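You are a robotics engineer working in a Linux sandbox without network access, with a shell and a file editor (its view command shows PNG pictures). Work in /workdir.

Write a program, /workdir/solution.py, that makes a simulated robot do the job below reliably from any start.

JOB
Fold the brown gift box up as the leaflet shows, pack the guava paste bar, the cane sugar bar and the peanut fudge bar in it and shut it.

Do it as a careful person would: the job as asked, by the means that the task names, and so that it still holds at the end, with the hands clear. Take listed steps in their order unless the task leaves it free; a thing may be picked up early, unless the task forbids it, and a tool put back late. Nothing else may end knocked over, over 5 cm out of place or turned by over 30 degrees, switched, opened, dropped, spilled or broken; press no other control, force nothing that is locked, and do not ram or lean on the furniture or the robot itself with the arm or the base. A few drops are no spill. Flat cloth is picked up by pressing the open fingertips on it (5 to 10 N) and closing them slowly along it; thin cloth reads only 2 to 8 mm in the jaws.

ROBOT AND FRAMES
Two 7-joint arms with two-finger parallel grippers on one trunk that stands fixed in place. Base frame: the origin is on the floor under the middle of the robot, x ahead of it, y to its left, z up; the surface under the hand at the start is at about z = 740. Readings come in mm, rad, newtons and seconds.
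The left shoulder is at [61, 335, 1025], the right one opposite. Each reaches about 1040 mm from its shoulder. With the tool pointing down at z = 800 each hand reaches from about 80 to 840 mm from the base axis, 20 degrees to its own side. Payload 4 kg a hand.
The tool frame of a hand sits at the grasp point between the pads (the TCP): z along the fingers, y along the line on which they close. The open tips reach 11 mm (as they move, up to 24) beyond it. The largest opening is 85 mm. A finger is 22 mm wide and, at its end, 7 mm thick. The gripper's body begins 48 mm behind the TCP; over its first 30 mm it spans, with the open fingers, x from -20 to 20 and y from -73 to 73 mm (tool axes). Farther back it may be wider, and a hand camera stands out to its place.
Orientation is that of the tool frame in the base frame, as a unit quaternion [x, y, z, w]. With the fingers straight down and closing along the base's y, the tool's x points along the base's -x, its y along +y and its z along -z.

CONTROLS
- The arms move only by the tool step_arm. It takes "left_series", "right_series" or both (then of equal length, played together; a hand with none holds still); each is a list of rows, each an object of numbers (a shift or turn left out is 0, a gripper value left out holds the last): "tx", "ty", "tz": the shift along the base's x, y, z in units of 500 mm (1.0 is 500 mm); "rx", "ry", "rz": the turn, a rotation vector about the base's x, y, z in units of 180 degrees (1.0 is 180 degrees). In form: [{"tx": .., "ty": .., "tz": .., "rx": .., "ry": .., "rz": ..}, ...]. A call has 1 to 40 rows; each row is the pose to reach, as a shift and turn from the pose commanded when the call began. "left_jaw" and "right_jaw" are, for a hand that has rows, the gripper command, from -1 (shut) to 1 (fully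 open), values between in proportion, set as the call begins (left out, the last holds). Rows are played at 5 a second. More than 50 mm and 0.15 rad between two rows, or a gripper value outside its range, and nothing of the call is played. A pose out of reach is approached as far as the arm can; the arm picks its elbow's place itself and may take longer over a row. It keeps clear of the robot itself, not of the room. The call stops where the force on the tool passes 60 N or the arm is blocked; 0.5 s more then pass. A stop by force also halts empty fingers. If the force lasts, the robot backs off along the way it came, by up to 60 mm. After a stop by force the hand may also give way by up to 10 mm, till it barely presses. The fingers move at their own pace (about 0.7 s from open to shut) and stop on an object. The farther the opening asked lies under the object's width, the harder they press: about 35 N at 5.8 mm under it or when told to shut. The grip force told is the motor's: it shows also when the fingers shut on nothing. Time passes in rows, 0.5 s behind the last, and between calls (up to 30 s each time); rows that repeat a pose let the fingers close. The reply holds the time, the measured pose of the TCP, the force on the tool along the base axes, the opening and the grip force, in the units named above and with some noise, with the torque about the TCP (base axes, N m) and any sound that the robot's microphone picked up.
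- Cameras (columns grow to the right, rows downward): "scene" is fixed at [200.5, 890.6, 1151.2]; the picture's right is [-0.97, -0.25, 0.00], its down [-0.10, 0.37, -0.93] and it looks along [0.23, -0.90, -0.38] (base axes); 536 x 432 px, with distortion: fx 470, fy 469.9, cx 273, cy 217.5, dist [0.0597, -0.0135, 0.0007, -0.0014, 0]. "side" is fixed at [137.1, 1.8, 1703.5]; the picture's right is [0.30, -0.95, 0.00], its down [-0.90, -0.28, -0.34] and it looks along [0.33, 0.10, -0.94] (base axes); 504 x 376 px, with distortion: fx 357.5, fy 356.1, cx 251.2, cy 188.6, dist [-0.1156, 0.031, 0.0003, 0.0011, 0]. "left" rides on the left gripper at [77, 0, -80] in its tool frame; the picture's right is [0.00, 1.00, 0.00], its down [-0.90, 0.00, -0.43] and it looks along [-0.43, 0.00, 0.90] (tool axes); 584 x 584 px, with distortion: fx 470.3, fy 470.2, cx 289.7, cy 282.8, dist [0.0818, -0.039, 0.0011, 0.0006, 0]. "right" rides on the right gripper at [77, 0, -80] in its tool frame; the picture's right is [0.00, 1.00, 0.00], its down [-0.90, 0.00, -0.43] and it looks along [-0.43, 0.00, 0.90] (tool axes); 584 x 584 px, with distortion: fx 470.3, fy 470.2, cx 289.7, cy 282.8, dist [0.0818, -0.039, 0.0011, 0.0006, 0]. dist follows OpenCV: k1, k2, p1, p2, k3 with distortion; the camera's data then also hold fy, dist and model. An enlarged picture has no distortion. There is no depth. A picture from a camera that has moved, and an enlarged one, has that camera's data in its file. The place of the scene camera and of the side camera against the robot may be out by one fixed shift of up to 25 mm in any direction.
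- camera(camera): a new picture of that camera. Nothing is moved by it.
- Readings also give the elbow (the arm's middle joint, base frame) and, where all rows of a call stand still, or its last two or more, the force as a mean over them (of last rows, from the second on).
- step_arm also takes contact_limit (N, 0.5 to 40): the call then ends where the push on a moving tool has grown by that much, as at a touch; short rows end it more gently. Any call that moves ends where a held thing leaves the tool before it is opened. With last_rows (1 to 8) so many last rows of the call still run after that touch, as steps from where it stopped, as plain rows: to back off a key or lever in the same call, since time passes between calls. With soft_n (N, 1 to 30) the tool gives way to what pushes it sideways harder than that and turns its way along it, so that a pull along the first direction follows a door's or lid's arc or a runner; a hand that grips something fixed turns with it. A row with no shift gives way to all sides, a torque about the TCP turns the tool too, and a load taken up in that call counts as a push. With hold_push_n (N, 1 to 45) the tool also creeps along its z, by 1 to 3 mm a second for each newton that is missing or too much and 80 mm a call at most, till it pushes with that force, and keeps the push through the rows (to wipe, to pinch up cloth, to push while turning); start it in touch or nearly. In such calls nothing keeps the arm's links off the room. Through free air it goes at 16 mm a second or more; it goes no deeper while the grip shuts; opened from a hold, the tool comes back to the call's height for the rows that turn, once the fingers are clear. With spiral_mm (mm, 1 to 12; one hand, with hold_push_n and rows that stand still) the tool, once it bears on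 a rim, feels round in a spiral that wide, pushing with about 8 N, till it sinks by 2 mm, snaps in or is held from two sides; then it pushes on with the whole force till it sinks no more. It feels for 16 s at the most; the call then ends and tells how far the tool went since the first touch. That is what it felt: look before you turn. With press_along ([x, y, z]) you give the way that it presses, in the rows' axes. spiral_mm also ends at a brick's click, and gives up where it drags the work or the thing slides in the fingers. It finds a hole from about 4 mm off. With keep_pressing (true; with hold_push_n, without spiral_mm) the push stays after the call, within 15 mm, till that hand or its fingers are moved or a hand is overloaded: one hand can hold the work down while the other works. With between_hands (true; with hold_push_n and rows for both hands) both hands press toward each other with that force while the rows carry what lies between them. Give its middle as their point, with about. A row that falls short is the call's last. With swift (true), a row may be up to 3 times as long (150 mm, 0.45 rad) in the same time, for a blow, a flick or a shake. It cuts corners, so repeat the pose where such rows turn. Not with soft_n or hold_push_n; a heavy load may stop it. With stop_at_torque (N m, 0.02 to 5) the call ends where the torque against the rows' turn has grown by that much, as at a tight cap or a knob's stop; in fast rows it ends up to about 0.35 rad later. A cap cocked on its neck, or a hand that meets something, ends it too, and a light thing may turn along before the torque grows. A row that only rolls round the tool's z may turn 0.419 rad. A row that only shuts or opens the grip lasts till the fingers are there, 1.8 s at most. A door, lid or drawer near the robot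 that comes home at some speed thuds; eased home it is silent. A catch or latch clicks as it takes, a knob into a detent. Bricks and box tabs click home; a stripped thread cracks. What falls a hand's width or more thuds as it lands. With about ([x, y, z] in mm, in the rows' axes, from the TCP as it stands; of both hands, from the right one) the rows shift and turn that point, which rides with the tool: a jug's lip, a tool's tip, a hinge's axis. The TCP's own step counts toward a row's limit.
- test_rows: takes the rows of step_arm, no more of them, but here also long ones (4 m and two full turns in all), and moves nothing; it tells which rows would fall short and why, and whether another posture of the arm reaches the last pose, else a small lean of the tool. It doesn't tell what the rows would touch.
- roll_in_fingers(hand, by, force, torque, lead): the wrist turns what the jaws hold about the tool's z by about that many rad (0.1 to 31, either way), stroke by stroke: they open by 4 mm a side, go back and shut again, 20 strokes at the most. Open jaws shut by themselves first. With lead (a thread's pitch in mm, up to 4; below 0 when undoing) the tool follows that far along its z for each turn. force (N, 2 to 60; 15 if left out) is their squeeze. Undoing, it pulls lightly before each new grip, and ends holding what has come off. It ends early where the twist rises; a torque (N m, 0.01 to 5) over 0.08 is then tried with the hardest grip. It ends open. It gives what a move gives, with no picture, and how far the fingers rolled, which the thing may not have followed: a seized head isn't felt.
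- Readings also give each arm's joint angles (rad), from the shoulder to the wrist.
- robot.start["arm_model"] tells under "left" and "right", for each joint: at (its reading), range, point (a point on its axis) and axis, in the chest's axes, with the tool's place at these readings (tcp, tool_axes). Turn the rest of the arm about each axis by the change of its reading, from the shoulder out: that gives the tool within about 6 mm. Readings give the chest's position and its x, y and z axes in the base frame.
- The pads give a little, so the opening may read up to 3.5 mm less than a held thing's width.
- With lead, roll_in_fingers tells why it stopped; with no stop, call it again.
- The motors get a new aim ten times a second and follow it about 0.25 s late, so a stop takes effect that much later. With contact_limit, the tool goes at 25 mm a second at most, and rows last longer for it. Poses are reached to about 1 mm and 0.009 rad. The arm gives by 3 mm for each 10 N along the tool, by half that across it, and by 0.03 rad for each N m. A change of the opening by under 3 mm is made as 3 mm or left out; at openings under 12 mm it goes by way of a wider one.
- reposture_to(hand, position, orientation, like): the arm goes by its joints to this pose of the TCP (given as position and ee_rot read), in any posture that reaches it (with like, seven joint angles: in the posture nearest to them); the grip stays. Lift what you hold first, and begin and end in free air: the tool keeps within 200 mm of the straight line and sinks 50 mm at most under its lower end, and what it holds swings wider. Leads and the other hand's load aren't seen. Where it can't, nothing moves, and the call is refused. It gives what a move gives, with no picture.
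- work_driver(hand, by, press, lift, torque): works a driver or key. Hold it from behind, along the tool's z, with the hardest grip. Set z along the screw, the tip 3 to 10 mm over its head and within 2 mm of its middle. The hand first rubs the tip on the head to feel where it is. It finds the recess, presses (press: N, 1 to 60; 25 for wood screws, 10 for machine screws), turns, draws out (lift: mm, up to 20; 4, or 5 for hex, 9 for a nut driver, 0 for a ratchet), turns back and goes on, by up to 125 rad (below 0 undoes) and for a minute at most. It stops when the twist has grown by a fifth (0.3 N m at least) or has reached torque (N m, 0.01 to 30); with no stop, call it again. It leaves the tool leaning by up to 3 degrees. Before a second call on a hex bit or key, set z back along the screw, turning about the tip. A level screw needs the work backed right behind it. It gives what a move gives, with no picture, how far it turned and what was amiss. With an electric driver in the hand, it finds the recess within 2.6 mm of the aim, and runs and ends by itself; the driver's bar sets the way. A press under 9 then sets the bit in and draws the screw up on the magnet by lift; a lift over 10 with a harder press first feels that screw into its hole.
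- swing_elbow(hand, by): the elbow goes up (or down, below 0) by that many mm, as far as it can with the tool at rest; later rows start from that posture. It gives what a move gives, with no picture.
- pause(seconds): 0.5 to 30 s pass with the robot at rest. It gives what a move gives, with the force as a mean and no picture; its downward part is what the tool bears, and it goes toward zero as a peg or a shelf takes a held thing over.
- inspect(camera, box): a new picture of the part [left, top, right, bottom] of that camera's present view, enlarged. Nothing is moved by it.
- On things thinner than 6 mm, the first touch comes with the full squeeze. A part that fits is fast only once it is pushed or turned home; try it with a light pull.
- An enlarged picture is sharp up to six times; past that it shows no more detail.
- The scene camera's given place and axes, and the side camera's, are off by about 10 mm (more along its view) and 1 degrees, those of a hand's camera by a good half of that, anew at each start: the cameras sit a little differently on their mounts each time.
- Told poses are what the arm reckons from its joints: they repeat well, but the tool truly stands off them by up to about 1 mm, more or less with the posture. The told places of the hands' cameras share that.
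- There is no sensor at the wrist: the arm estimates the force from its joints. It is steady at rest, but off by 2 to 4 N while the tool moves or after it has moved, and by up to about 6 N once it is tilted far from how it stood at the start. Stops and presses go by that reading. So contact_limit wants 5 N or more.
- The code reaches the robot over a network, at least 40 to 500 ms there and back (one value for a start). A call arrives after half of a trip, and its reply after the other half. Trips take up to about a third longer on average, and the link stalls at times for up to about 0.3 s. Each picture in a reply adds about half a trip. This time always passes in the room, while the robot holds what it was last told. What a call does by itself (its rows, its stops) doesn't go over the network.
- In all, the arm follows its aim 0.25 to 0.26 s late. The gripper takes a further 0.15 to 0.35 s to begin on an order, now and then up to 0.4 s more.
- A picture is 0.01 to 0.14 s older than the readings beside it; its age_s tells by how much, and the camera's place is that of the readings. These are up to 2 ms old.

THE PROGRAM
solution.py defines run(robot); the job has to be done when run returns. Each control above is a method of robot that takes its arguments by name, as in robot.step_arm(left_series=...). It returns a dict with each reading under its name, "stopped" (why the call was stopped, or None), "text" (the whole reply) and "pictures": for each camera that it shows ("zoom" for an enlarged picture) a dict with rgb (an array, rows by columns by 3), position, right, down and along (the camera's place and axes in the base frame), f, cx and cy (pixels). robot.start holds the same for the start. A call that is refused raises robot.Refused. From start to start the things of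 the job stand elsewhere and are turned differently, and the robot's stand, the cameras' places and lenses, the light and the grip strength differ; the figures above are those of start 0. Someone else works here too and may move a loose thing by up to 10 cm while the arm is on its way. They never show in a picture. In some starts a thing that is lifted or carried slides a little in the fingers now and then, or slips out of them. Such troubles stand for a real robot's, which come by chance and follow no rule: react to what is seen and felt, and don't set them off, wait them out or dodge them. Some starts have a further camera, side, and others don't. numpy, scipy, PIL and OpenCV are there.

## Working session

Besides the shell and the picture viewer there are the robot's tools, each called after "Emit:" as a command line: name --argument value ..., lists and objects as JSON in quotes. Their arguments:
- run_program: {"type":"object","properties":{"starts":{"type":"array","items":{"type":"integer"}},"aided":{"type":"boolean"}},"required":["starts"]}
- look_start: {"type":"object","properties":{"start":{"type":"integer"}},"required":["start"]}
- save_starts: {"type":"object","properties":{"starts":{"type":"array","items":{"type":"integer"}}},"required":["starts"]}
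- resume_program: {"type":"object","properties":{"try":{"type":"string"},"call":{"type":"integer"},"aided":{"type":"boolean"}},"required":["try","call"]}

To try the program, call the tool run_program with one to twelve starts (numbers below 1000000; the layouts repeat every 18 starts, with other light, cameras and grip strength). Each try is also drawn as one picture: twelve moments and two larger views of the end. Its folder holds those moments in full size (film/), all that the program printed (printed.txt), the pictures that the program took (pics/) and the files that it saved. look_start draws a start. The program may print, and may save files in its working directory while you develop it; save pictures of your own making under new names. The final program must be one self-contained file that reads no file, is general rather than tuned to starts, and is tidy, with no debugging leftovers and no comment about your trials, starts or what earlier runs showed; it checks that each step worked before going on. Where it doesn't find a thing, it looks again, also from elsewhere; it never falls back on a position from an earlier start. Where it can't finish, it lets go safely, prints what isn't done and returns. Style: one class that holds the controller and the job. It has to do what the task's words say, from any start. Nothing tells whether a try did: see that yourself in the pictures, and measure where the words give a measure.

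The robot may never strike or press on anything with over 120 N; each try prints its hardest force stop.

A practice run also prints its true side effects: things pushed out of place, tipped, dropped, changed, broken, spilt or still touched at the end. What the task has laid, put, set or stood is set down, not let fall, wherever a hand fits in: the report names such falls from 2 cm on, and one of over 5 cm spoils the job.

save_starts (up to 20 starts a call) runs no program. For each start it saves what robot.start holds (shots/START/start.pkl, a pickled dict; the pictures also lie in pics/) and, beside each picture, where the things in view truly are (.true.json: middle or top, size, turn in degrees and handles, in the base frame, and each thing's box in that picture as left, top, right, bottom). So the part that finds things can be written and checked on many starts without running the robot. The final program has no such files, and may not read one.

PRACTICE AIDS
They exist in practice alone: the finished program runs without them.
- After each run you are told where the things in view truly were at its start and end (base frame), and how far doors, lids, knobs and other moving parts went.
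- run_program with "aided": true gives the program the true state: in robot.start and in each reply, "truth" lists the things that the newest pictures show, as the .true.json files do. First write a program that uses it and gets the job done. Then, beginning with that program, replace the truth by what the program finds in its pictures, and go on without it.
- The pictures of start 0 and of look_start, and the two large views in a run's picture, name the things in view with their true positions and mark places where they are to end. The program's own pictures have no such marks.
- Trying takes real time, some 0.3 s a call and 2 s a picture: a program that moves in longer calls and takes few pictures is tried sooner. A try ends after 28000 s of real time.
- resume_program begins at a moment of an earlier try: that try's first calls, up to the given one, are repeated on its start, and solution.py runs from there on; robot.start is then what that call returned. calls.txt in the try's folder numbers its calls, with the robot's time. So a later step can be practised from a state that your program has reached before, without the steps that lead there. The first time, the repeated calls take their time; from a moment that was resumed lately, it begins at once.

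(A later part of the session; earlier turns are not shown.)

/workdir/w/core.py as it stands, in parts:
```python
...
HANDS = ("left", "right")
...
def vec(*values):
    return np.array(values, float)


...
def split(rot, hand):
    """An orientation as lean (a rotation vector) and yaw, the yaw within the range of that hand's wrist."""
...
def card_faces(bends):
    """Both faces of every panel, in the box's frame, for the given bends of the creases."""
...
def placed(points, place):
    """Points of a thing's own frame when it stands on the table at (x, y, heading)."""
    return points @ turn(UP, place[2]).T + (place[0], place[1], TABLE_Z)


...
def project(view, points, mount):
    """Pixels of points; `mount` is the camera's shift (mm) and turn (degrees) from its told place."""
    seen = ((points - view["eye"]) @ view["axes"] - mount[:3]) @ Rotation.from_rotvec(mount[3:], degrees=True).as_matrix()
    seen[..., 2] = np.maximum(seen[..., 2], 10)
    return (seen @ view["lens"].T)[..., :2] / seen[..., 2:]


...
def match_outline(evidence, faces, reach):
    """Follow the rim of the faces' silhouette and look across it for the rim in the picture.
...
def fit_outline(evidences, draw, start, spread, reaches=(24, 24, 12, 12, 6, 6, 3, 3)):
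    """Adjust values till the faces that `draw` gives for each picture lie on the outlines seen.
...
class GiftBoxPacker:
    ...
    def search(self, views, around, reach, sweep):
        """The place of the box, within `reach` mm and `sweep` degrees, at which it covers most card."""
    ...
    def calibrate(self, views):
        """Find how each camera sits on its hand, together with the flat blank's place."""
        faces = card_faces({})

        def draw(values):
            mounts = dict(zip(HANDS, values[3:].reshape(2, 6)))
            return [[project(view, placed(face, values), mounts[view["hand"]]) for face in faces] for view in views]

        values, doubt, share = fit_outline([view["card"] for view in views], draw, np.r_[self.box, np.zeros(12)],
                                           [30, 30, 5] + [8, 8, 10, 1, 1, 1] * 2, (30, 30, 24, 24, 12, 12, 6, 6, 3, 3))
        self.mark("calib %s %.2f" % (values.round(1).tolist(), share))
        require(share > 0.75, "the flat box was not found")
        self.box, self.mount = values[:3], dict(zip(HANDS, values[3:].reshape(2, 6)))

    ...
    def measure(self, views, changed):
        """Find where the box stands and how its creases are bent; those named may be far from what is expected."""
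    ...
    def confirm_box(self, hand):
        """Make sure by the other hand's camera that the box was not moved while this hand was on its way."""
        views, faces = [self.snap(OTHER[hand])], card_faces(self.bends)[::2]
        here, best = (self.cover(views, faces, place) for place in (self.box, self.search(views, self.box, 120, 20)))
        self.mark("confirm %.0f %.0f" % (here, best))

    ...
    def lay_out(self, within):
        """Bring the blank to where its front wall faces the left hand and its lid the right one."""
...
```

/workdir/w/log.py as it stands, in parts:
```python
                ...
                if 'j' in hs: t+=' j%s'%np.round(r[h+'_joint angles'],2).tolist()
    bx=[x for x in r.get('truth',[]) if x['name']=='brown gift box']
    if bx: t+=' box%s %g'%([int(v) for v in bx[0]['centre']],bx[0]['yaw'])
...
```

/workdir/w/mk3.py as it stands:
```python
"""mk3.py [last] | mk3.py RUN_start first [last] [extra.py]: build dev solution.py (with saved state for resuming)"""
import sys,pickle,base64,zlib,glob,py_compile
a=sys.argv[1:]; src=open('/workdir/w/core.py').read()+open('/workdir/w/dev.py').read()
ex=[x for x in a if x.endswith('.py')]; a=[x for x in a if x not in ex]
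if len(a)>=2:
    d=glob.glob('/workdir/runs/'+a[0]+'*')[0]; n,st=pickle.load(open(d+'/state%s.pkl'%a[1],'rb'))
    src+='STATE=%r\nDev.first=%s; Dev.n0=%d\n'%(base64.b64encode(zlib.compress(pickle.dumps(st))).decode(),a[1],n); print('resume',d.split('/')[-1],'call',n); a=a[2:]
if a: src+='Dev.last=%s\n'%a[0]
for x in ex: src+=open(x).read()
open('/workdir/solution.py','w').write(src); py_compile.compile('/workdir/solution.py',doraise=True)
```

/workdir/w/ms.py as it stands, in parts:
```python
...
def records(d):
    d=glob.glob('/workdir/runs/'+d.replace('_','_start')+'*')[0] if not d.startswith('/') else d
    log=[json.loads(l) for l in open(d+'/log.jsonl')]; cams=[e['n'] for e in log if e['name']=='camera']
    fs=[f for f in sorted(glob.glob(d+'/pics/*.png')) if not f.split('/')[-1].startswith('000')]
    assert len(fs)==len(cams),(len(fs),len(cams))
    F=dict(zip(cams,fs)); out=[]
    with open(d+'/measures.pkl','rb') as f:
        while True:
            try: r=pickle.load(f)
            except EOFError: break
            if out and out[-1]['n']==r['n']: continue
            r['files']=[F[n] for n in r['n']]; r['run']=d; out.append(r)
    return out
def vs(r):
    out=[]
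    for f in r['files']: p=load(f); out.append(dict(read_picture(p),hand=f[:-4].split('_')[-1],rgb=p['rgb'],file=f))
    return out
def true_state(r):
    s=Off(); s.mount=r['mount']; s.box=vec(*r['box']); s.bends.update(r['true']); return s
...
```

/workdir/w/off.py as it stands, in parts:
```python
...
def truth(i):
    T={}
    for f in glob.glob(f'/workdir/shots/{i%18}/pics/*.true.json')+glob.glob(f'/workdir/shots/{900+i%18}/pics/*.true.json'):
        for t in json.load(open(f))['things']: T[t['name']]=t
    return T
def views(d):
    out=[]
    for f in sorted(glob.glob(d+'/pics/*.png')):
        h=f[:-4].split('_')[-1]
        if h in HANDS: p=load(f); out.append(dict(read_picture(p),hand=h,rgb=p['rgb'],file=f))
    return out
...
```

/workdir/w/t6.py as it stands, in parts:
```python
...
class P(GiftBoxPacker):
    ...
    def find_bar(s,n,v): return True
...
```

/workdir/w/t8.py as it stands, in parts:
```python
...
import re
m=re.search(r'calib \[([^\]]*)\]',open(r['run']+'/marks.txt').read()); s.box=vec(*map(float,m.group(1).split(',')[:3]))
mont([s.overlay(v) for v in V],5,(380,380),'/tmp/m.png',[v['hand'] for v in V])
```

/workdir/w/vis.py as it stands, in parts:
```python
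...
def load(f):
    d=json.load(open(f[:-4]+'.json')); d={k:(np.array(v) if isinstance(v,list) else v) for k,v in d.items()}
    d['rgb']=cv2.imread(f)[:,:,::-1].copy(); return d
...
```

View /tmp/m.png

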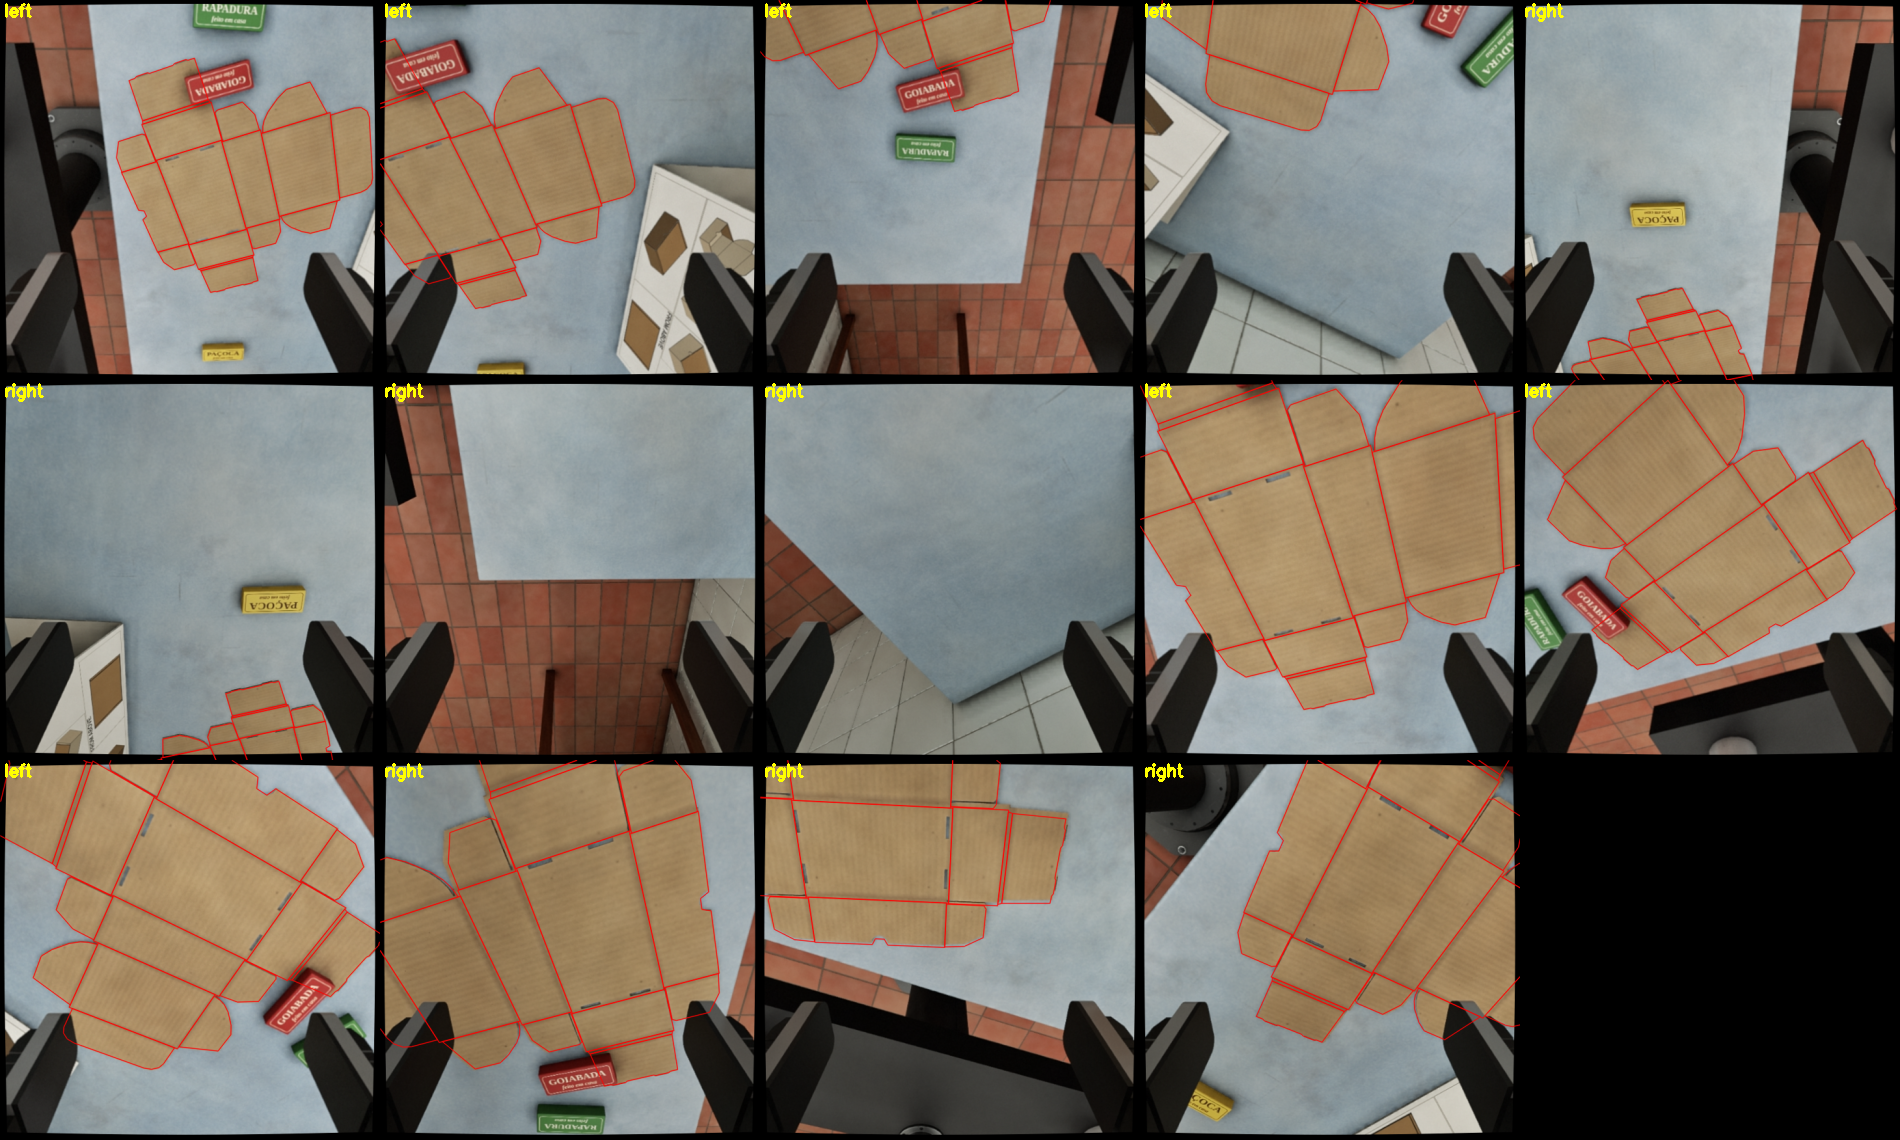

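```bash
cd /workdir/w && cat > t9.py <<'EOF'
from ms import *
import re
for d in sys.argv[1:]:
    run=glob.glob('/workdir/runs/'+d.replace('_','_start')+'*')[0]
    V=[v for v in views(run) if not v['file'].split('/')[-1].startswith('000')][:14]
    m=re.search(r'calib \[([^\]]*)\]',open(run+'/marks.txt').read()); x=vec(*map(float,m.group(1).split(',')))
    faces=card_faces({})
    def draw(values):
        mounts=dict(zip(HANDS,values[3:15].reshape(2,6))); sc=dict(zip(HANDS,values[15:])) if len(values)>15 else dict.fromkeys(HANDS,0)
        return [[(project(v,placed(f,values),mounts[v['hand']])-v['lens'][:2,2])*(1+sc[v['hand']]/100)+v['lens'][:2,2] for f in faces] for v in V]
    print(d,x.tolist())
    for extra in (0,2):
        val,doubt,share=fit_outline([v['card'] for v in V],draw,np.r_[x[:3],np.zeros(12+extra)],[30,30,5]+[8,8,10,1,1,1]*2+[2]*extra,(30,30,24,24,12,12,12,8,8,8,6,6,6,3,3))
        print('  ',val.round(1).tolist(),'%.2f'%share)
        dr=draw(val); o=[match_outline(v['card'],dr[i],8)[4] for i,v in enumerate(V)]
        print('     ',[(V[i]['hand'][0],len(a),round(float(np.mean(a)),1),round(float(np.std(a)),1)) for i,a in enumerate(o) if len(a)>40])
EOF
python3 t9.py 046_907 046_912 046_916; cat ../runs/046_start907/pics/0*_right.json | head -c 900
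```

```text
046_907 [433.0, 217.0, -72.3, -2.9, -2.9, 1.8, -0.6, 0.9, -0.0, -1.2, 5.3, -0.7, 0.6, 0.2, 0.0]
   [433.1, 217.0, -72.3, -2.9, -2.9, 1.8, -0.6, 0.9, -0.0, 0.2, 8.3, -1.0, 0.9, 0.0, -0.2] 0.86
      [('l', 584, -0.6, 0.6), ('l', 465, -0.2, 0.5), ('l', 308, -0.5, 0.6), ('l', 306, 0.0, 0.4), ('r', 192, -0.5, 0.7), ('r', 164, 0.0, 0.8), ('l', 524, 0.2, 0.7), ('l', 687, -0.2, 0.5), ('l', 566, 0.2, 0.7), ('r', 439, 1.1, 3.8), ('r', 349, 0.2, 3.6), ('r', 366, 0.1, 2.5)]
   [433.1, 216.9, -72.3, -2.6, -2.5, 4.6, -0.6, 0.9, -0.1, 2.9, -3.0, -15.9, -0.9, -0.0, -0.0, -0.8, 6.5] 0.87
      [('l', 575, -0.4, 0.6), ('l', 478, -0.1, 0.6), ('l', 308, -0.7, 0.4), ('l', 309, -0.0, 0.5), ('r', 197, -2.2, 1.8), ('r', 145, -1.3, 1.6), ('l', 516, -0.1, 0.6), ('l', 658, -0.2, 0.5), ('l', 569, 0.1, 0.8), ('r', 443, -0.0, 1.0), ('r', 361, -0.2, 1.8), ('r', 379, -3.0, 4.8)]
046_912 [348.0, 34.9, -85.4, -1.9, 1.6, -3.1, 0.3, -0.1, -0.9, -0.1, 5.4, -8.3, -0.4, -0.3, -0.3]
   [348.0, 34.9, -85.4, -1.9, 1.6, -3.1, 0.3, -0.1, -0.9, -0.1, 5.4, -8.3, -0.4, -0.3, -0.3] 0.89
      [('l', 396, -0.2, 0.4), ('l', 308, -0.1, 0.5), ('r', 356, -0.1, 0.6), ('r', 250, 0.3, 0.5), ('l', 573, 0.1, 0.7), ('l', 567, 0.0, 0.8), ('l', 596, 0.4, 0.8), ('r', 494, -0.0, 1.4), ('r', 600, 0.0, 0.8), ('r', 545, 0.0, 2.2)]
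   [348.0, 34.8, -85.4, -2.0, 2.0, -1.2, 0.4, -0.1, -1.0, -0.3, 5.2, -8.4, -0.4, -0.3, -0.3, -0.6, 0.0] 0.89
      [('l', 395, 0.0, 0.4), ('l', 315, -0.1, 0.4), ('r', 355, -0.1, 0.6), ('r', 247, 0.3, 0.5), ('l', 558, -0.0, 0.7), ('l', 585, 0.1, 0.8), ('l', 602, 0.4, 0.8), ('r', 480, -0.0, 1.4), ('r', 596, -0.0, 0.8), ('r', 539, 0.0, 2.2)]
046_916 [512.0, -185.0, -135.5, 1.0, 2.8, -2.7, 0.1, 0.5, 0.2, -4.0, 0.3, -2.2, 0.4, 0.1, -0.3]
   [512.0, -185.0, -135.5, 1.2, 2.9, -2.7, 0.1, 0.5, 0.2, -4.0, 0.3, -2.2, 0.4, 0.1, -0.3] 0.91
      [('l', 173, 0.0, 0.5), ('l', 179, -0.0, 0.6), ('r', 465, -0.3, 0.4), ('r', 620, -0.1, 0.5), ('r', 290, -0.4, 0.4), ('r', 381, 0.2, 0.5), ('l', 538, 0.5, 1.7), ('l', 299, 0.1, 0.6), ('l', 372, 2.0, 2.4), ('r', 449, 0.2, 0.6), ('r', 762, 0.2, 0.5), ('r', 682, -0.1, 0.8)]
   [512.1, -184.9, -135.6, 1.0, 5.4, 6.0, 0.5, 0.4, 0.3, -3.8, 0.4, -2.1, 0.4, 0.1, -0.2, -2.5, -0.1] 0.93
      [('l', 176, 0.2, 0.7), ('l', 171, 0.3, 1.5), ('r', 472, -0.2, 0.4), ('r', 632, -0.1, 0.5), ('r', 286, -0.4, 0.4), ('r', 370, 0.2, 0.5), ('l', 563, 0.2, 1.0), ('l', 295, 0.1, 0.5), ('l', 401, 1.5, 1.9), ('r', 454, 0.3, 0.6), ('r', 751, 0.3, 0.6), ('r', 686, -0.0, 0.8)]
{"position": [299.4, 16.2, 1073.5], "right": [0.0012, 1.0, 0.0014], "down": [0.9024, -0.0017, 0.431], "along": [0.431, 0.0008, -0.9024], "f": 470.3, "cx": 289.7, "cy": 282.8, "fy": 470.2, "dist": [0.0818, -0.039, 0.0011, 0.0006, 0], "model": "radial", "age_s": 0.105}{"position": [400.4, -471.4, 1220.1], "right": [-1.0, -0.0013, 0.0006], "down": [-0.0009, 0.9034, 0.4288], "along": [-0.0011, 0.4288, -0.9034], "f": 470.3, "cx": 289.7, "cy": 282.8, "fy": 470.2, "dist": [0.0818, -0.039, 0.0011, 0.0006, 0], "model": "radial", "age_s": 0.09}{"position": [620.5, -445.6, 1160.0], "right": [-1.0, -0.0015, 0.0013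], "down": [-0.0008, 0.9036, 0.4283], "along": [-0.0019, 0.4283, -0.9036], "f": 470.3, "cx": 289.7, "cy": 282.8, "fy": 470.2, "dist": [0.0818, -0.039, 0.0011, 0.0006, 0], "model": "radial", "age_s": 0.108}{"position": [430.6, -338.3, 1220.2], "right": [1.0, -0.0047, 0.0031], "down": [-0.005
```

```bash
cd /workdir/w && python3 - <<'EOF'
import json
L=[json.loads(l) for l in open('../runs/046_start907/log.jsonl')]
for e in L[22:38]:
    r=e['r']; h='left' if e['n']<=30 else 'right'
    print(e['n'],e['name'],r.get('time'),r.get(h+'_position'),r.get(h+'_ee_rot'),r.get(h+'_joint angles'),[x[:60] for x in e['extra'] if 'age' in x or 'short' in x])
EOF
for i in 09 10 11 12 13 14; do cat ../runs/046_start907/pics/0${i}_*.json | python3 -c "import json,sys; d=json.load(sys.stdin); print(d['position'],d['along'],d['age_s'])"; done; ls ../runs/046_start907/pics | head -40 | tr '\n' ' '
```

```text
23 step_arm 75.0 [482.4, 283.8, 959.9] [0.705, 0.709, -0.002, 0.001] [0.049, 0.363, -0.075, 1.703, 0.026, 1.077, -1.709] []
24 camera None None None None []
25 step_arm 79.4 [560.6, 206.9, 1039.9] [0.985, -0.172, -0.001, 0.0] [-0.033, 0.559, -0.501, 1.187, 0.26, 1.461, -0.087] []
26 camera None None None None []
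27 step_arm 83.9 [436.8, 188.1, 999.8] [-0.387, 0.922, 0.001, 0.003] [-0.367, 0.464, -1.068, 1.676, 0.433, 1.258, 1.555] []
28 camera None None None None []
29 step_arm 85.3 [436.5, 188.5, 1040.3] [-0.386, 0.922, 0.0, 0.002] [-0.4, 0.436, -1.117, 1.581, 0.401, 1.374, 1.588] []
30 reposture_to 94.6 [429.9, 419.6, 1059.7] [0.707, 0.707, -0.002, 0.001] [-0.272, 0.18, -0.035, 1.613, 0.003, 1.351, -1.333] []
31 step_arm 98.6 [463.1, 162.5, 959.8] [-0.707, 0.707, -0.001, -0.002] [0.824, 0.888, -0.178, 0.763, 0.138, 1.503, -2.517] []
32 camera None None None None []
33 step_arm 102.9 [447.2, 127.7, 1040.3] [0.984, 0.175, 0.003, -0.001] [0.679, 0.792, -0.545, 0.771, 0.382, 1.644, -0.696] []
34 camera None None None None []
35 step_arm 107.5 [384.4, 196.9, 999.8] [0.383, 0.924, 0.002, 0.001] [0.745, 0.934, -0.902, 0.766, 0.686, 1.651, 1.035] []
36 camera None None None None []
37 step_arm 108.9 [384.7, 197.3, 1039.6] [0.384, 0.923, 0.002, 0.0] [0.791, 0.922, -0.888, 0.625, 0.682, 1.765, 1.082] []
38 reposture_to 116.7 [430.2, -419.9, 1060.5] [0.708, -0.706, 0.002, 0.001] [-0.218, 0.175, 0.024, 1.618, -0.002, 1.346, -1.323] []
[619.6, 446.2, 1159.4] [0.0028, -0.4278, -0.9039] 0.107
[429.9, 339.2, 1219.5] [-0.0052, 0.4295, -0.9031] 0.104
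[575.6, 319.0, 1159.2] [0.3518, 0.2462, -0.9031] 0.095
000_left.json 000_left.png 000_right.json 000_right.png 000_scene.json 000_scene.png 000_side.json 000_side.png 007_left.json 007_left.png 009_left.json 009_left.png 012_left.json 012_left.png 014_left.json 014_left.png 019_right.json 019_right.png 022_right.json 022_right.png 025_right.json 025_right.png 027_right.json 027_right.png 032_left.json 032_left.png 034_left.json 034_left.png 037_left.json 037_left.png 042_right.json 042_right.png 045_right.json 045_right.png 047_right.json 047_right.png 054_left.json 054_left.png 071_left.json 071_left.png cat: '../runs/046_start907/pics/010_*.json': No such file or directory
Traceback (most recent call last):
  File "<string>", line 1, in <module>
    import json,sys; d=json.load(sys.stdin); print(d['position'],d['along'],d['age_s'])
                       ~~~~~~~~~^^^^^^^^^^^
json.decoder.JSONDecodeError: Expecting value: line 1 column 1 (char 0)
cat: '../runs/046_start907/pics/011_*.json': No such file or directory
Traceback (most recent call last):
  File "<string>", line 1, in <module>
    import json,sys; d=json.load(sys.stdin); print(d['position'],d['along'],d['age_s'])
                       ~~~~~~~~~^^^^^^^^^^^
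json.decoder.JSONDecodeError: Expecting value: line 1 column 1 (char 0)
cat: '../runs/046_start907/pics/013_*.json': No such file or directory
Traceback (most recent call last):
  File "<string>", line 1, in <module>
    import json,sys; d=json.load(sys.stdin); print(d['position'],d['along'],d['age_s'])
                       ~~~~~~~~~^^^^^^^^^^^
json.decoder.JSONDecodeError: Expecting value: line 1 column 1 (char 0)
```

```bash
cd /workdir/w && cat > t10.py <<'EOF'
from ms import *
import re
for d in sys.argv[1:]:
    run=glob.glob('/workdir/runs/'+d.replace('_','_start')+'*')[0]
    V=[v for v in views(run) if not v['file'].split('/')[-1].startswith('000')][:14]
    m=re.search(r'calib \[([^\]]*)\]',open(run+'/marks.txt').read()); x=vec(*map(float,m.group(1).split(',')))
    b=truth(int(d[4:]))['brown gift box']; print(d,x.tolist(),b['centre'],b['yaw'])
    faces=card_faces({})
    for v in V:
        draw=lambda mt:[[project(v,placed(f,x[:3]),mt) for f in faces]]
        if len(match_outline(v['card'],draw(np.zeros(6))[0],20)[4])<140: continue
        val,doubt,share=fit_outline([v['card']],draw,np.zeros(6),[8,8,10,1,1,1],(30,30,24,24,12,12,12,8,8,8,6,6,6,3,3))
        print('  ',v['hand'][0],v['eye'].round(),val.round(1).tolist(),doubt.round(1).tolist(),'%.2f'%share)
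EOF
python3 t10.py 046_907 046_916 2>&1 | tail -40
```

```text
046_907 [433.0, 217.0, -72.3, -2.9, -2.9, 1.8, -0.6, 0.9, -0.0, -1.2, 5.3, -0.7, 0.6, 0.2, 0.0] [435.0, 217.0, 741.0] -72.0
   l [ 399.  472. 1220.] [-2.5, -2.7, -0.8, -0.5, 0.8, -0.1] [1.5, 1.3, 0.6, 0.1, 0.2, 0.1] 1.00
   l [ 620.  446. 1159.] [-2.1, -2.9, 1.5, -0.6, 0.9, -0.1] [1.3, 1.3, 0.5, 0.2, 0.2, 0.1] 0.97
   l [ 430.  339. 1220.] [-2.1, -0.1, 0.9, -0.4, 0.9, 0.0] [3.3, 4.6, 1.9, 0.6, 0.3, 0.2] 0.98
   l [ 576.  319. 1159.] [-2.6, 1.0, 3.7, -0.0, 1.0, -0.1] [3.5, 3.5, 1.4, 0.5, 0.4, 0.2] 1.00
   r [ 400. -471. 1220.] [2.2, 0.5, -2.1, 0.3, 0.1, 0.2] [3.8, 3.7, 3.0, 0.3, 0.3, 0.2] 0.99
   r [ 620. -446. 1160.] [1.2, 0.9, 0.5, 0.3, 0.1, 0.2] [3.2, 4.1, 3.1, 0.4, 0.3, 0.2] 0.98
   l [ 481.  361. 1040.] [-2.5, -2.5, 2.1, -0.6, 0.9, -0.1] [0.5, 0.6, 0.2, 0.1, 0.1, 0.0] 0.96
   l [ 632.  181. 1120.] [-3.1, -4.2, 1.3, -0.8, 0.9, -0.1] [0.8, 0.7, 0.2, 0.1, 0.1, 0.0] 0.98
   l [ 381.  133. 1079.] [-2.7, -4.0, 2.3, -0.7, 0.9, -0.1] [1.1, 0.8, 0.2, 0.1, 0.1, 0.0] 0.98
   r [ 464.   86. 1040.] [2.4, 1.8, 3.9, 0.0, 0.1, 0.2] [0.9, 0.6, 0.2, 0.1, 0.1, 0.1] 0.94
   r [ 520.  154. 1120.] [-0.8, 3.9, 3.4, -0.1, 0.1, 0.3] [1.5, 3.7, 0.7, 0.5, 0.2, 0.1] 1.00
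   r [ 330.  251. 1080.] [0.1, 1.0, 2.8, 0.0, -0.2, 0.2] [1.5, 1.4, 0.5, 0.2, 0.2, 0.1] 0.94
046_916 [512.0, -185.0, -135.5, 1.0, 2.8, -2.7, 0.1, 0.5, 0.2, -4.0, 0.3, -2.2, 0.4, 0.1, -0.3] [513.0, -184.0, 741.0] -135.0
   l [ 398.  472. 1220.] [0.4, 2.1, -2.4, 0.1, 0.6, 0.3] [4.1, 3.1, 3.7, 0.3, 0.3, 0.2] 0.99
   l [ 619.  447. 1159.] [2.3, 1.8, -1.4, -0.0, 0.5, 0.2] [3.7, 2.8, 3.6, 0.3, 0.3, 0.2] 1.00
   r [ 400. -471. 1220.] [-3.1, 0.9, -3.6, 0.5, 0.1, -0.4] [1.9, 1.7, 0.7, 0.2, 0.2, 0.1] 0.98
   r [ 621. -447. 1159.] [-5.6, -0.5, -2.5, 0.3, 0.3, -0.3] [1.0, 1.0, 0.4, 0.1, 0.1, 0.1] 0.98
   r [ 431. -339. 1220.] [-3.4, -0.4, -4.5, 0.1, 0.1, -0.4] [3.2, 4.9, 2.4, 0.6, 0.4, 0.2] 0.99
   r [ 576. -319. 1160.] [-2.0, -0.7, -2.1, 0.3, -0.1, -0.4] [3.2, 2.9, 0.9, 0.4, 0.4, 0.2] 0.97
   l [ 503.  -49. 1040.] [-1.5, 3.8, -0.8, 0.1, 0.7, 0.3] [0.7, 0.7, 0.2, 0.1, 0.1, 0.0] 0.93
   l [ 552. -124. 1120.] [-0.3, 2.5, -2.0, 0.1, 0.6, 0.3] [3.1, 4.6, 1.0, 0.7, 0.4, 0.2] 1.00
   l [ 374. -222. 1080.] [-1.6, 0.3, -1.3, -0.1, 0.5, 0.2] [1.5, 1.3, 0.5, 0.2, 0.2, 0.1] 0.98
   r [ 545. -342. 1039.] [-4.4, 0.2, -2.0, 0.3, 0.1, -0.3] [0.7, 0.8, 0.3, 0.1, 0.1, 0.0] 0.98
   r [ 694. -161. 1120.] [-3.9, 2.3, -1.9, 0.7, 0.1, -0.3] [0.8, 0.7, 0.2, 0.1, 0.1, 0.1] 0.98
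   r [ 444. -115. 1080.] [-5.3, -1.1, -1.9, 0.3, 0.3, -0.2] [1.0, 0.6, 0.2, 0.1, 0.1, 0.0] 0.98
```

```bash
cd /workdir/w && cat > t11.py <<'EOF'
from ms import *
import re
for d in sys.argv[1:]:
    R=records(d); run=R[0]['run']
    V=[v for v in views(run) if not v['file'].split('/')[-1].startswith('000')][:14]
    m=re.search(r'calib \[([^\]]*)\]',open(run+'/marks.txt').read()); x=vec(*map(float,m.group(1).split(',')))
    faces=card_faces({}); print(d)
    for lab,W,reaches in (('old',V,(30,30,24,24,12,12,6,6,3,3)),('wide',V,(30,30,24,24,24,24)),('12',V,(30,30,24,24,12,12,12)),('close',V[8:],(30,30,24,24,12,12,6,6))):
        def draw(values):
            mounts=dict(zip(HANDS,values[3:15].reshape(2,6)))
            return [[project(v,placed(f,values),mounts[v['hand']]) for f in faces] for v in W]
        val,doubt,share=fit_outline([v['card'] for v in W],draw,np.r_[x[:3]+(4,-4,1),np.zeros(12)],[30,30,5]+[8,8,10,1,1,1]*2,reaches)
        out=[]
        for r in R[3:9:2]:
            s=true_state(r); s.mount=dict(zip(HANDS,val[3:].reshape(2,6))); b=s.box.copy(); s.measure(vs(r),{'back wall':0}); out.append(s.last[4:]+str((s.box-b).round(1).tolist()))
        print('  ',lab,val[3:].round(1).tolist(),'%.2f'%share,*out)
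EOF
python3 t11.py 046_907 046_912 046_916 046_909 2>&1 | tr -d ' ' | tail -40
```

```text
046_907
old[-2.9,-2.9,1.8,-0.6,0.9,-0.0,-0.5,6.9,-0.9,0.8,0.1,-0.1]0.860.80[-1.2,-0.6,-0.2]0.80[-1.1,-0.4,0.1]0.80[0.4,-0.6,0.5]
wide[-2.6,-2.3,1.9,-0.5,0.9,-0.3,1.7,4.7,2.9,0.4,-0.1,-0.1]0.900.95[0.2,-0.1,-0.1]0.94[0.6,0.1,0.1]0.92[-0.2,0.2,0.4]
12[-2.6,-2.2,1.9,-0.5,0.9,-0.3,1.6,4.9,2.9,0.4,-0.1,-0.0]0.880.96[0.1,-0.1,-0.2]0.94[0.5,0.1,0.1]0.94[-0.3,0.2,0.4]
close[-3.5,-3.1,1.9,-0.6,1.1,-1.1,1.1,1.9,3.2,-0.0,0.2,-0.8]0.880.98[-1.3,0.2,0.8]0.98[-1.2,0.3,1.1]0.95[-1.1,0.9,0.9]
046_912
old[-1.9,1.6,-3.1,0.3,-0.1,-0.9,-0.1,5.4,-8.3,-0.4,-0.3,-0.3]0.890.98[0.4,0.8,-0.1]0.97[0.5,1.0,0.3]0.91[0.4,0.2,0.4]
wide[-1.8,1.9,-3.0,0.3,-0.1,-1.0,-0.4,5.7,-9.2,-0.3,-0.3,-0.3]0.930.93[1.0,0.6,-0.1]0.97[0.5,0.6,0.4]0.90[0.4,-0.3,0.4]
12[-1.8,1.8,-3.0,0.3,-0.1,-1.0,-0.3,5.7,-9.1,-0.3,-0.3,-0.3]0.930.94[0.9,0.6,-0.1]0.96[0.5,0.7,0.4]0.91[0.4,-0.2,0.4]
close[4.0,2.0,-3.2,0.4,-1.2,1.5,4.0,6.8,-9.0,-0.2,-1.2,2.2]0.930.83[3.0,0.4,-2.8]0.63[0.0,0.0,0.0]0.64[0.0,0.0,0.0]
046_916
old[1.0,2.8,-2.7,0.1,0.5,0.2,-4.0,0.3,-2.2,0.4,0.1,-0.3]0.920.90[1.8,-0.1,0.2]0.97[-0.4,-1.2,-0.4]0.86[-0.1,0.6,-0.3]
wide[-1.9,3.1,-1.5,0.1,0.7,0.3,-3.7,0.1,-2.3,0.4,0.1,-0.3]0.960.97[-0.0,-0.4,0.2]0.91[-0.6,-0.7,-0.4]0.91[-1.0,-1.6,-0.2]
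12[-1.8,3.2,-1.6,0.1,0.7,0.3,-3.7,0.1,-2.3,0.4,0.1,-0.3]0.950.97[0.0,-0.4,0.2]0.92[-0.6,-0.8,-0.4]0.91[-1.0,-1.4,-0.2]
close[1.6,5.2,-1.5,0.4,0.2,0.6,-2.5,0.4,-2.2,0.4,-0.1,0.1]0.940.92[-0.1,-0.2,-0.2]0.84[-0.4,0.8,-0.9]0.85[-1.8,-1.5,-0.6]
046_909
old[-4.5,0.0,-0.1,-0.6,-0.2,-0.6,2.8,-6.0,2.2,-0.3,-0.2,0.1]0.940.98[-1.0,1.2,0.1]0.96[-0.5,1.8,0.0]0.96[-0.5,1.9,-0.0]
wide[-4.7,-0.2,0.4,-0.6,-0.2,-0.6,2.7,-6.2,2.1,-0.3,-0.2,0.1]0.950.98[-1.0,1.2,0.1]0.96[-0.6,1.6,0.0]0.96[-0.5,1.7,-0.0]
12[-4.7,-0.1,0.4,-0.6,-0.2,-0.6,2.8,-6.1,2.1,-0.3,-0.2,0.1]0.950.98[-1.0,1.2,0.1]0.97[-0.6,1.6,0.0]0.97[-0.5,1.7,0.0]
close[-4.9,-1.0,0.6,-0.7,-0.2,-0.6,2.8,-5.5,2.2,-0.2,-0.3,0.1]0.930.98[-0.9,1.0,0.1]0.97[-0.6,1.2,0.0]0.97[-0.5,1.3,-0.0]
```

```bash
cd /workdir/w && sed -i 's/(30, 30, 24, 24, 12, 12, 6, 6, 3, 3))/(30, 30, 24, 24, 16, 16))/' core.py && cat t6.py && sed -n 1,200p mock.py | cut -c1-220
```

```text
import sys; sys.path.insert(0,'/workdir/w')
from off import *; from mock import *
class P(GiftBoxPacker):
    def mark(s,*a): pass
    def snap(s,h): return None
    def measure(s,v,c): return True
    def find_bar(s,n,v): return True
    def touch_down(s,*a): super().touch_down(*a); return True
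    def move(s,h,*p,**k):
        if k.get('contact_limit')==6: k.pop('contact_limit')
        return super().move(h,*p,**k)
    def call(s,c,**k):
        r=super().call(c,**k); s.clicked=True; return r
    def drag(s,st): super().drag(st); print('  drag to',s.box.round(),end='')
    def put_down(s,h,p): super().put_down(h,p); print('  put',p[0][:2].round(),end='')
for a in sys.argv[2:]:
    d=sorted(glob.glob('/workdir/runs/04[45]_start%s'%a))[-1]; V=views(d)[2:]; o=Off(); o.box,o.mount=pickle.load(open(d+'/cal.pkl','rb')); o.chart(V); o.plan()
    m=Mock(); p=P(m); p.__dict__.update({k:v for k,v in o.__dict__.items() if k!='last'}); T=truth(int(a)); p.bars={n:vec(*T[n]['centre'][:2],T[n]['yaw']) for n in BARS}
    p.box[2]=p.box[2]%360-360
    for h in HANDS: p.stand_by(h)
    print(a,p.flat_place,end='')
    m.tag='layout'; p.lay_out()
    if sys.argv[1]=='all':
      for t,f,args in p.steps()[1:]:
        m.tag=t
        if t=='lock the right side': p.bends['back wall']=80
        f(*args)
    print(); print(m.summary(True))
"""kinematic stand-in for the robot: min-norm IK, records margins"""
import sys,json; sys.path.insert(0,'/workdir/w')
from kin import *
HANDS=('left','right')
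QS={'left':[-0.127,0.159,0.016,1.641,-0.007,1.34,-1.422],'right':[-0.19,0.162,-0.059,1.635,0.009,1.342,-1.443]}
class Mock:
    class Refused(Exception): pass
    def __init__(s,start=12):
        s.A,st=arms(start); s.q={h:np.array(QS[h]) for h in HANDS}; s.open={h:85 for h in HANDS}; s.log=[]; s.tag=''; s.t=0
        s.start=dict(s.reply(),pictures={})
    def reply(s,stopped=None):
        r=dict(stopped=stopped,text='',time=s.t)
        for h in HANDS:
            p,R,P,_=s.A[h].fk(s.q[h]); r.update({h+'_position':p,h+'_ee_rot':Rot.from_matrix(R).as_quat(),h+'_wrist_force':[0,0,0],h+'_opening':s.open[h],h+'_gripper_force':3,h+'_joint angles':s.q[h],h+'_elbow':P[3]})
        return r
    def rec(s,hs):
        c=clear(s.A,s.q['left'],s.q['right'])
        for h in hs:
            a=s.A[h]; q=s.q[h]; p,R,P,_=a.fk(q); m=np.minimum(q-a.lim[:,0],a.lim[:,1]-q)
            s.log.append(dict(tag=s.tag,h=h,margin=m.min(),j=int(m.argmin())+1,elbow=P[3][2],wrist=P[5],clear=c[0],armclear=next(x for x in c if x[1] in('upper','fore','wrist') and x[2] in('upper','fore','wrist')),q=q.co
    def step_arm(s,**k):
        hs=[h for h in HANDS if h+'_series' in k]; base={h:s.A[h].fk(s.q[h])[:2] for h in hs}; n=len(k[hs[0]+'_series'])
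        if 'contact_limit' in k: n=max(1,int(n*0.55))
        for h in hs:
            if h+'_jaw' in k: s.open[h]=max(2,(k[h+'_jaw']+1)*42.5)
        for i in range(n):
            for h in hs:
                r=k[h+'_series'][i]; p=base[h][0]+500*np.array([r['tx'],r['ty'],r['tz']]); R=Rot.from_rotvec(np.pi*np.array([r['rx'],r['ry'],r['rz']])).as_matrix()@base[h][1]
                p0,R0=s.A[h].fk(s.q[h])[:2]
                s.q[h]=s.A[h].ik(s.q[h],(p+p0)/2,Rot.from_rotvec(Rot.from_matrix(R@R0.T).as_rotvec()/2).as_matrix()@R0,it=1); s.q[h]=s.A[h].ik(s.q[h],p,R,it=2)
            if i%2==0 or i==n-1: s.rec(hs)
        s.t+=n*0.2+0.5
        return s.reply('touch' if 'contact_limit' in k else None)
    def pause(s,seconds): s.t+=seconds; return s.reply()
    def reposture_to(s,hand,position,orientation,like):
        a=s.A[hand]; R=Rot.from_quat(orientation).as_matrix(); best=None
        for j7 in (-2.5,-1.2,0,1.2,2.5):
            q=np.array(like,float); q[6]=j7; q=a.ik(q,np.array(position,float),R,it=25,pull=np.r_[like[:6],q[6]],gain=0.0)
            for _ in range(15): q=a.ik(q,np.array(position,float),R,it=1,pull=np.array(like,float),gain=0.3)
            q=a.ik(q,np.array(position,float),R,it=4)
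            if (q>a.lim[:,0]).all() and (q<a.lim[:,1]).all() and (best is None or np.linalg.norm(q-like)<np.linalg.norm(best-like)): best=q
        s.q[hand]=best; s.t+=3; return s.reply()
    def swing_elbow(s,hand,by):
        a=s.A[hand]; q=s.q[hand]; p,R,P,_=a.fk(q); goal=P[3][2]+by
        for _ in range(200):
            J=a.jac(q)[2]; n=np.linalg.svd(J)[2][-1]; z=a.fk(q)[2][3][2]
            if abs(z-goal)<3: break
            c=[a.ik(q+sg*0.02*n,p,R,it=2) for sg in (1,-1)]; e=[abs(a.fk(x)[2][3][2]-goal) for x in c]
            if min(e)>=abs(z-goal): break
            q=c[int(np.argmin(e))]
        s.q[hand]=q; s.rec([hand]); return s.reply()
    def summary(s,by_tag=False):
        out=[]
        for tag in (list(dict.fromkeys(l['tag'] for l in s.log)) if by_tag else [None]):
            L=[l for l in s.log if tag is None or l['tag']==tag]
            m=min(L,key=lambda l:l['margin']); c=min(L,key=lambda l:l['clear']); ac=min(L,key=lambda l:l['armclear']); w=min(L,key=lambda l:l['wrist'][0] if abs(l['wrist'][1])<250 else 999)
            out.append('%s margin %.2f(%s%d) elbow %.0f clear %s arms %s wristX %.0f..%.0f'%(tag or '',m['margin'],m['h'][0],m['j'],min(l['elbow'] for l in L),c['clear'],ac['armclear'][0],w['wrist'][0],max(l['wrist'][0] 
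        return '\n'.join(out)
```

```bash
cd /workdir/w && python3 - <<'EOF'
s=open('t6.py').read()
s=s.replace("if k.get('contact_limit')==6:","if k.get('contact_limit') in (6,10):").replace("    def find_bar(","    def confirm_box(s,h): pass\n    def find_bar(").replace("p.lay_out()","p.lay_out(12)")
open('t6.py','w').write(s)
s=open('mock.py').read().replace("'_gripper_force':3,","'_gripper_force':4,"); open('mock.py','w').write(s)
EOF
python3 t6.py all 912 2>&1 | tail -22 | cut -c1-170; python3 t6.py layout 909 910 911 913 914 915 916 917 907 902 2>&1 | cut -c1-200
```

```text
912 [ 428.   60. -180.]  put [501. 428.]  put [ 585. -264.]  drag to [ 428.   60. -180.]  put [426. -41.]  put [426.  41.]  put [426.  -0.]
layout margin 0.52(r6) elbow 1272 clear (396, 'fore', 'fore') arms 396 wristX 355..585
raise the front wall margin 0.34(l4) elbow 1222 clear (196, 'grip', 'grip') arms 196 wristX 403..430
raise the back wall margin 0.19(l4) elbow 1163 clear (123, 'wrist', 'grip') arms 164 wristX 181..453
fold the right ears margin 0.11(r4) elbow 1141 clear (134, 'grip', 'grip') arms 148 wristX 305..522
fold the left ears margin 0.11(l4) elbow 1141 clear (134, 'grip', 'grip') arms 148 wristX 305..522
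raise the right side margin 0.25(r4) elbow 1104 clear (450, 'fore', 'fore') arms 450 wristX 374..450
raise the left side margin 0.25(l4) elbow 1104 clear (450, 'fore', 'fore') arms 450 wristX 374..450
lock the right side margin -0.28(r7) elbow 1156 clear (127, 'grip', 'cam') arms 129 wristX 304..659
lock the left side margin -0.28(l7) elbow 1156 clear (126, 'cam', 'grip') arms 129 wristX 303..450
pack the guava paste bar margin 0.46(l4) elbow 1240 clear (423, 'wrist', 'grip') arms 426 wristX 426..623
pack the cane sugar bar margin 0.46(l4) elbow 1244 clear (378, 'fore', 'grip') arms 391 wristX 426..501
pack the peanut fudge bar margin 0.46(r4) elbow 1259 clear (420, 'grip', 'fore') arms 423 wristX 426..585
fold the right wing margin -0.20(r7) elbow 1235 clear (168, 'grip', 'grip') arms 236 wristX 443..520
fold the left wing margin -0.20(l7) elbow 1235 clear (168, 'grip', 'grip') arms 236 wristX 443..520
shut the lid margin 0.46(r4) elbow 983 clear (131, 'grip', 'grip') arms 158 wristX 213..480
909 [ 623.   60. -180.]  put [493. 424.]  put [631. 449.]  put [ 636. -430.]  drag to [ 623.   60. -180.]
layout margin 0.36(l6) elbow 1208 clear (436, 'grip', 'grip') arms 438 wristX 512..716
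910 [ 528.   60. -180.]  put [638. 380.]  put [ 455. -443.]  drag to [ 528.   60. -180.]
layout margin 0.44(l6) elbow 1257 clear (414, 'fore', 'fore') arms 414 wristX 445..639
911 [ 528.   60. -180.]  put [471. 440.]  put [ 645. -358.]  drag to [ 483.   27. -110.]  drag to [ 528.   60. -180.]
layout margin 0.40(l6) elbow 1232 clear (415, 'fore', 'fore') arms 415 wristX 455..645
913 [ 478.   60. -180.]  put [436. 438.]  put [599. 339.]  put [ 595. -334.]  drag to [ 478.   60. -180.]
layout margin 0.47(l4) elbow 1270 clear (405, 'fore', 'fore') arms 405 wristX 405..599
914 [ 478.   60. -180.]  put [643. 345.]  put [349. 409.]  put [ 596. -274.]  drag to [ 467.   59. -170.]  drag to [ 478.   60. -180.]
layout margin 0.20(l4) elbow 1231 clear (392, 'grip', 'cam') arms 404 wristX 353..663
915 [ 478.   60. -180.]  put [347. 410.]  put [637. 320.]  put [ 617. -404.]  drag to [ 478.   60. -180.]
layout margin 0.20(l4) elbow 1238 clear (405, 'fore', 'fore') arms 405 wristX 405..637
916 [ 473. -110. -180.]  put [561. 354.]  put [470. 434.]  drag to [ 473. -110. -180.]
layout margin 0.44(r4) elbow 1294 clear (386, 'fore', 'fore') arms 386 wristX 400..561
917 [ 428.   60. -180.]  put [335. 397.]  put [576. 343.]  put [ 305. -358.]  drag to [ 402.   51. -146.]  drag to [ 428.   60. -180.]
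layout margin 0.03(r4) elbow 1247 clear (395, 'fore', 'fore') arms 395 wristX 355..576
907 [ 478.   60. -180.]  put [356. 552.]  put [476. 545.]  put [ 601. -275.]  drag to [ 454.   59. -167.]  drag to [ 478.   60. -180.]
layout margin 0.42(l4) elbow 1224 clear (404, 'fore', 'fore') arms 404 wristX 395..601
902 [ 428.   60. -180.]  put [566. 349.]  put [ 618. -239.]  drag to [ 426.   60. -176.]  drag to [ 428.   60. -180.]
layout margin 0.44(r6) elbow 1251 clear (384, 'grip', 'cam') arms 394 wristX 355..618
```

```bash
cd /workdir && cp w/core.py w/core_v4.py && python3 w/mk3.py
```

```text
(no output)
```

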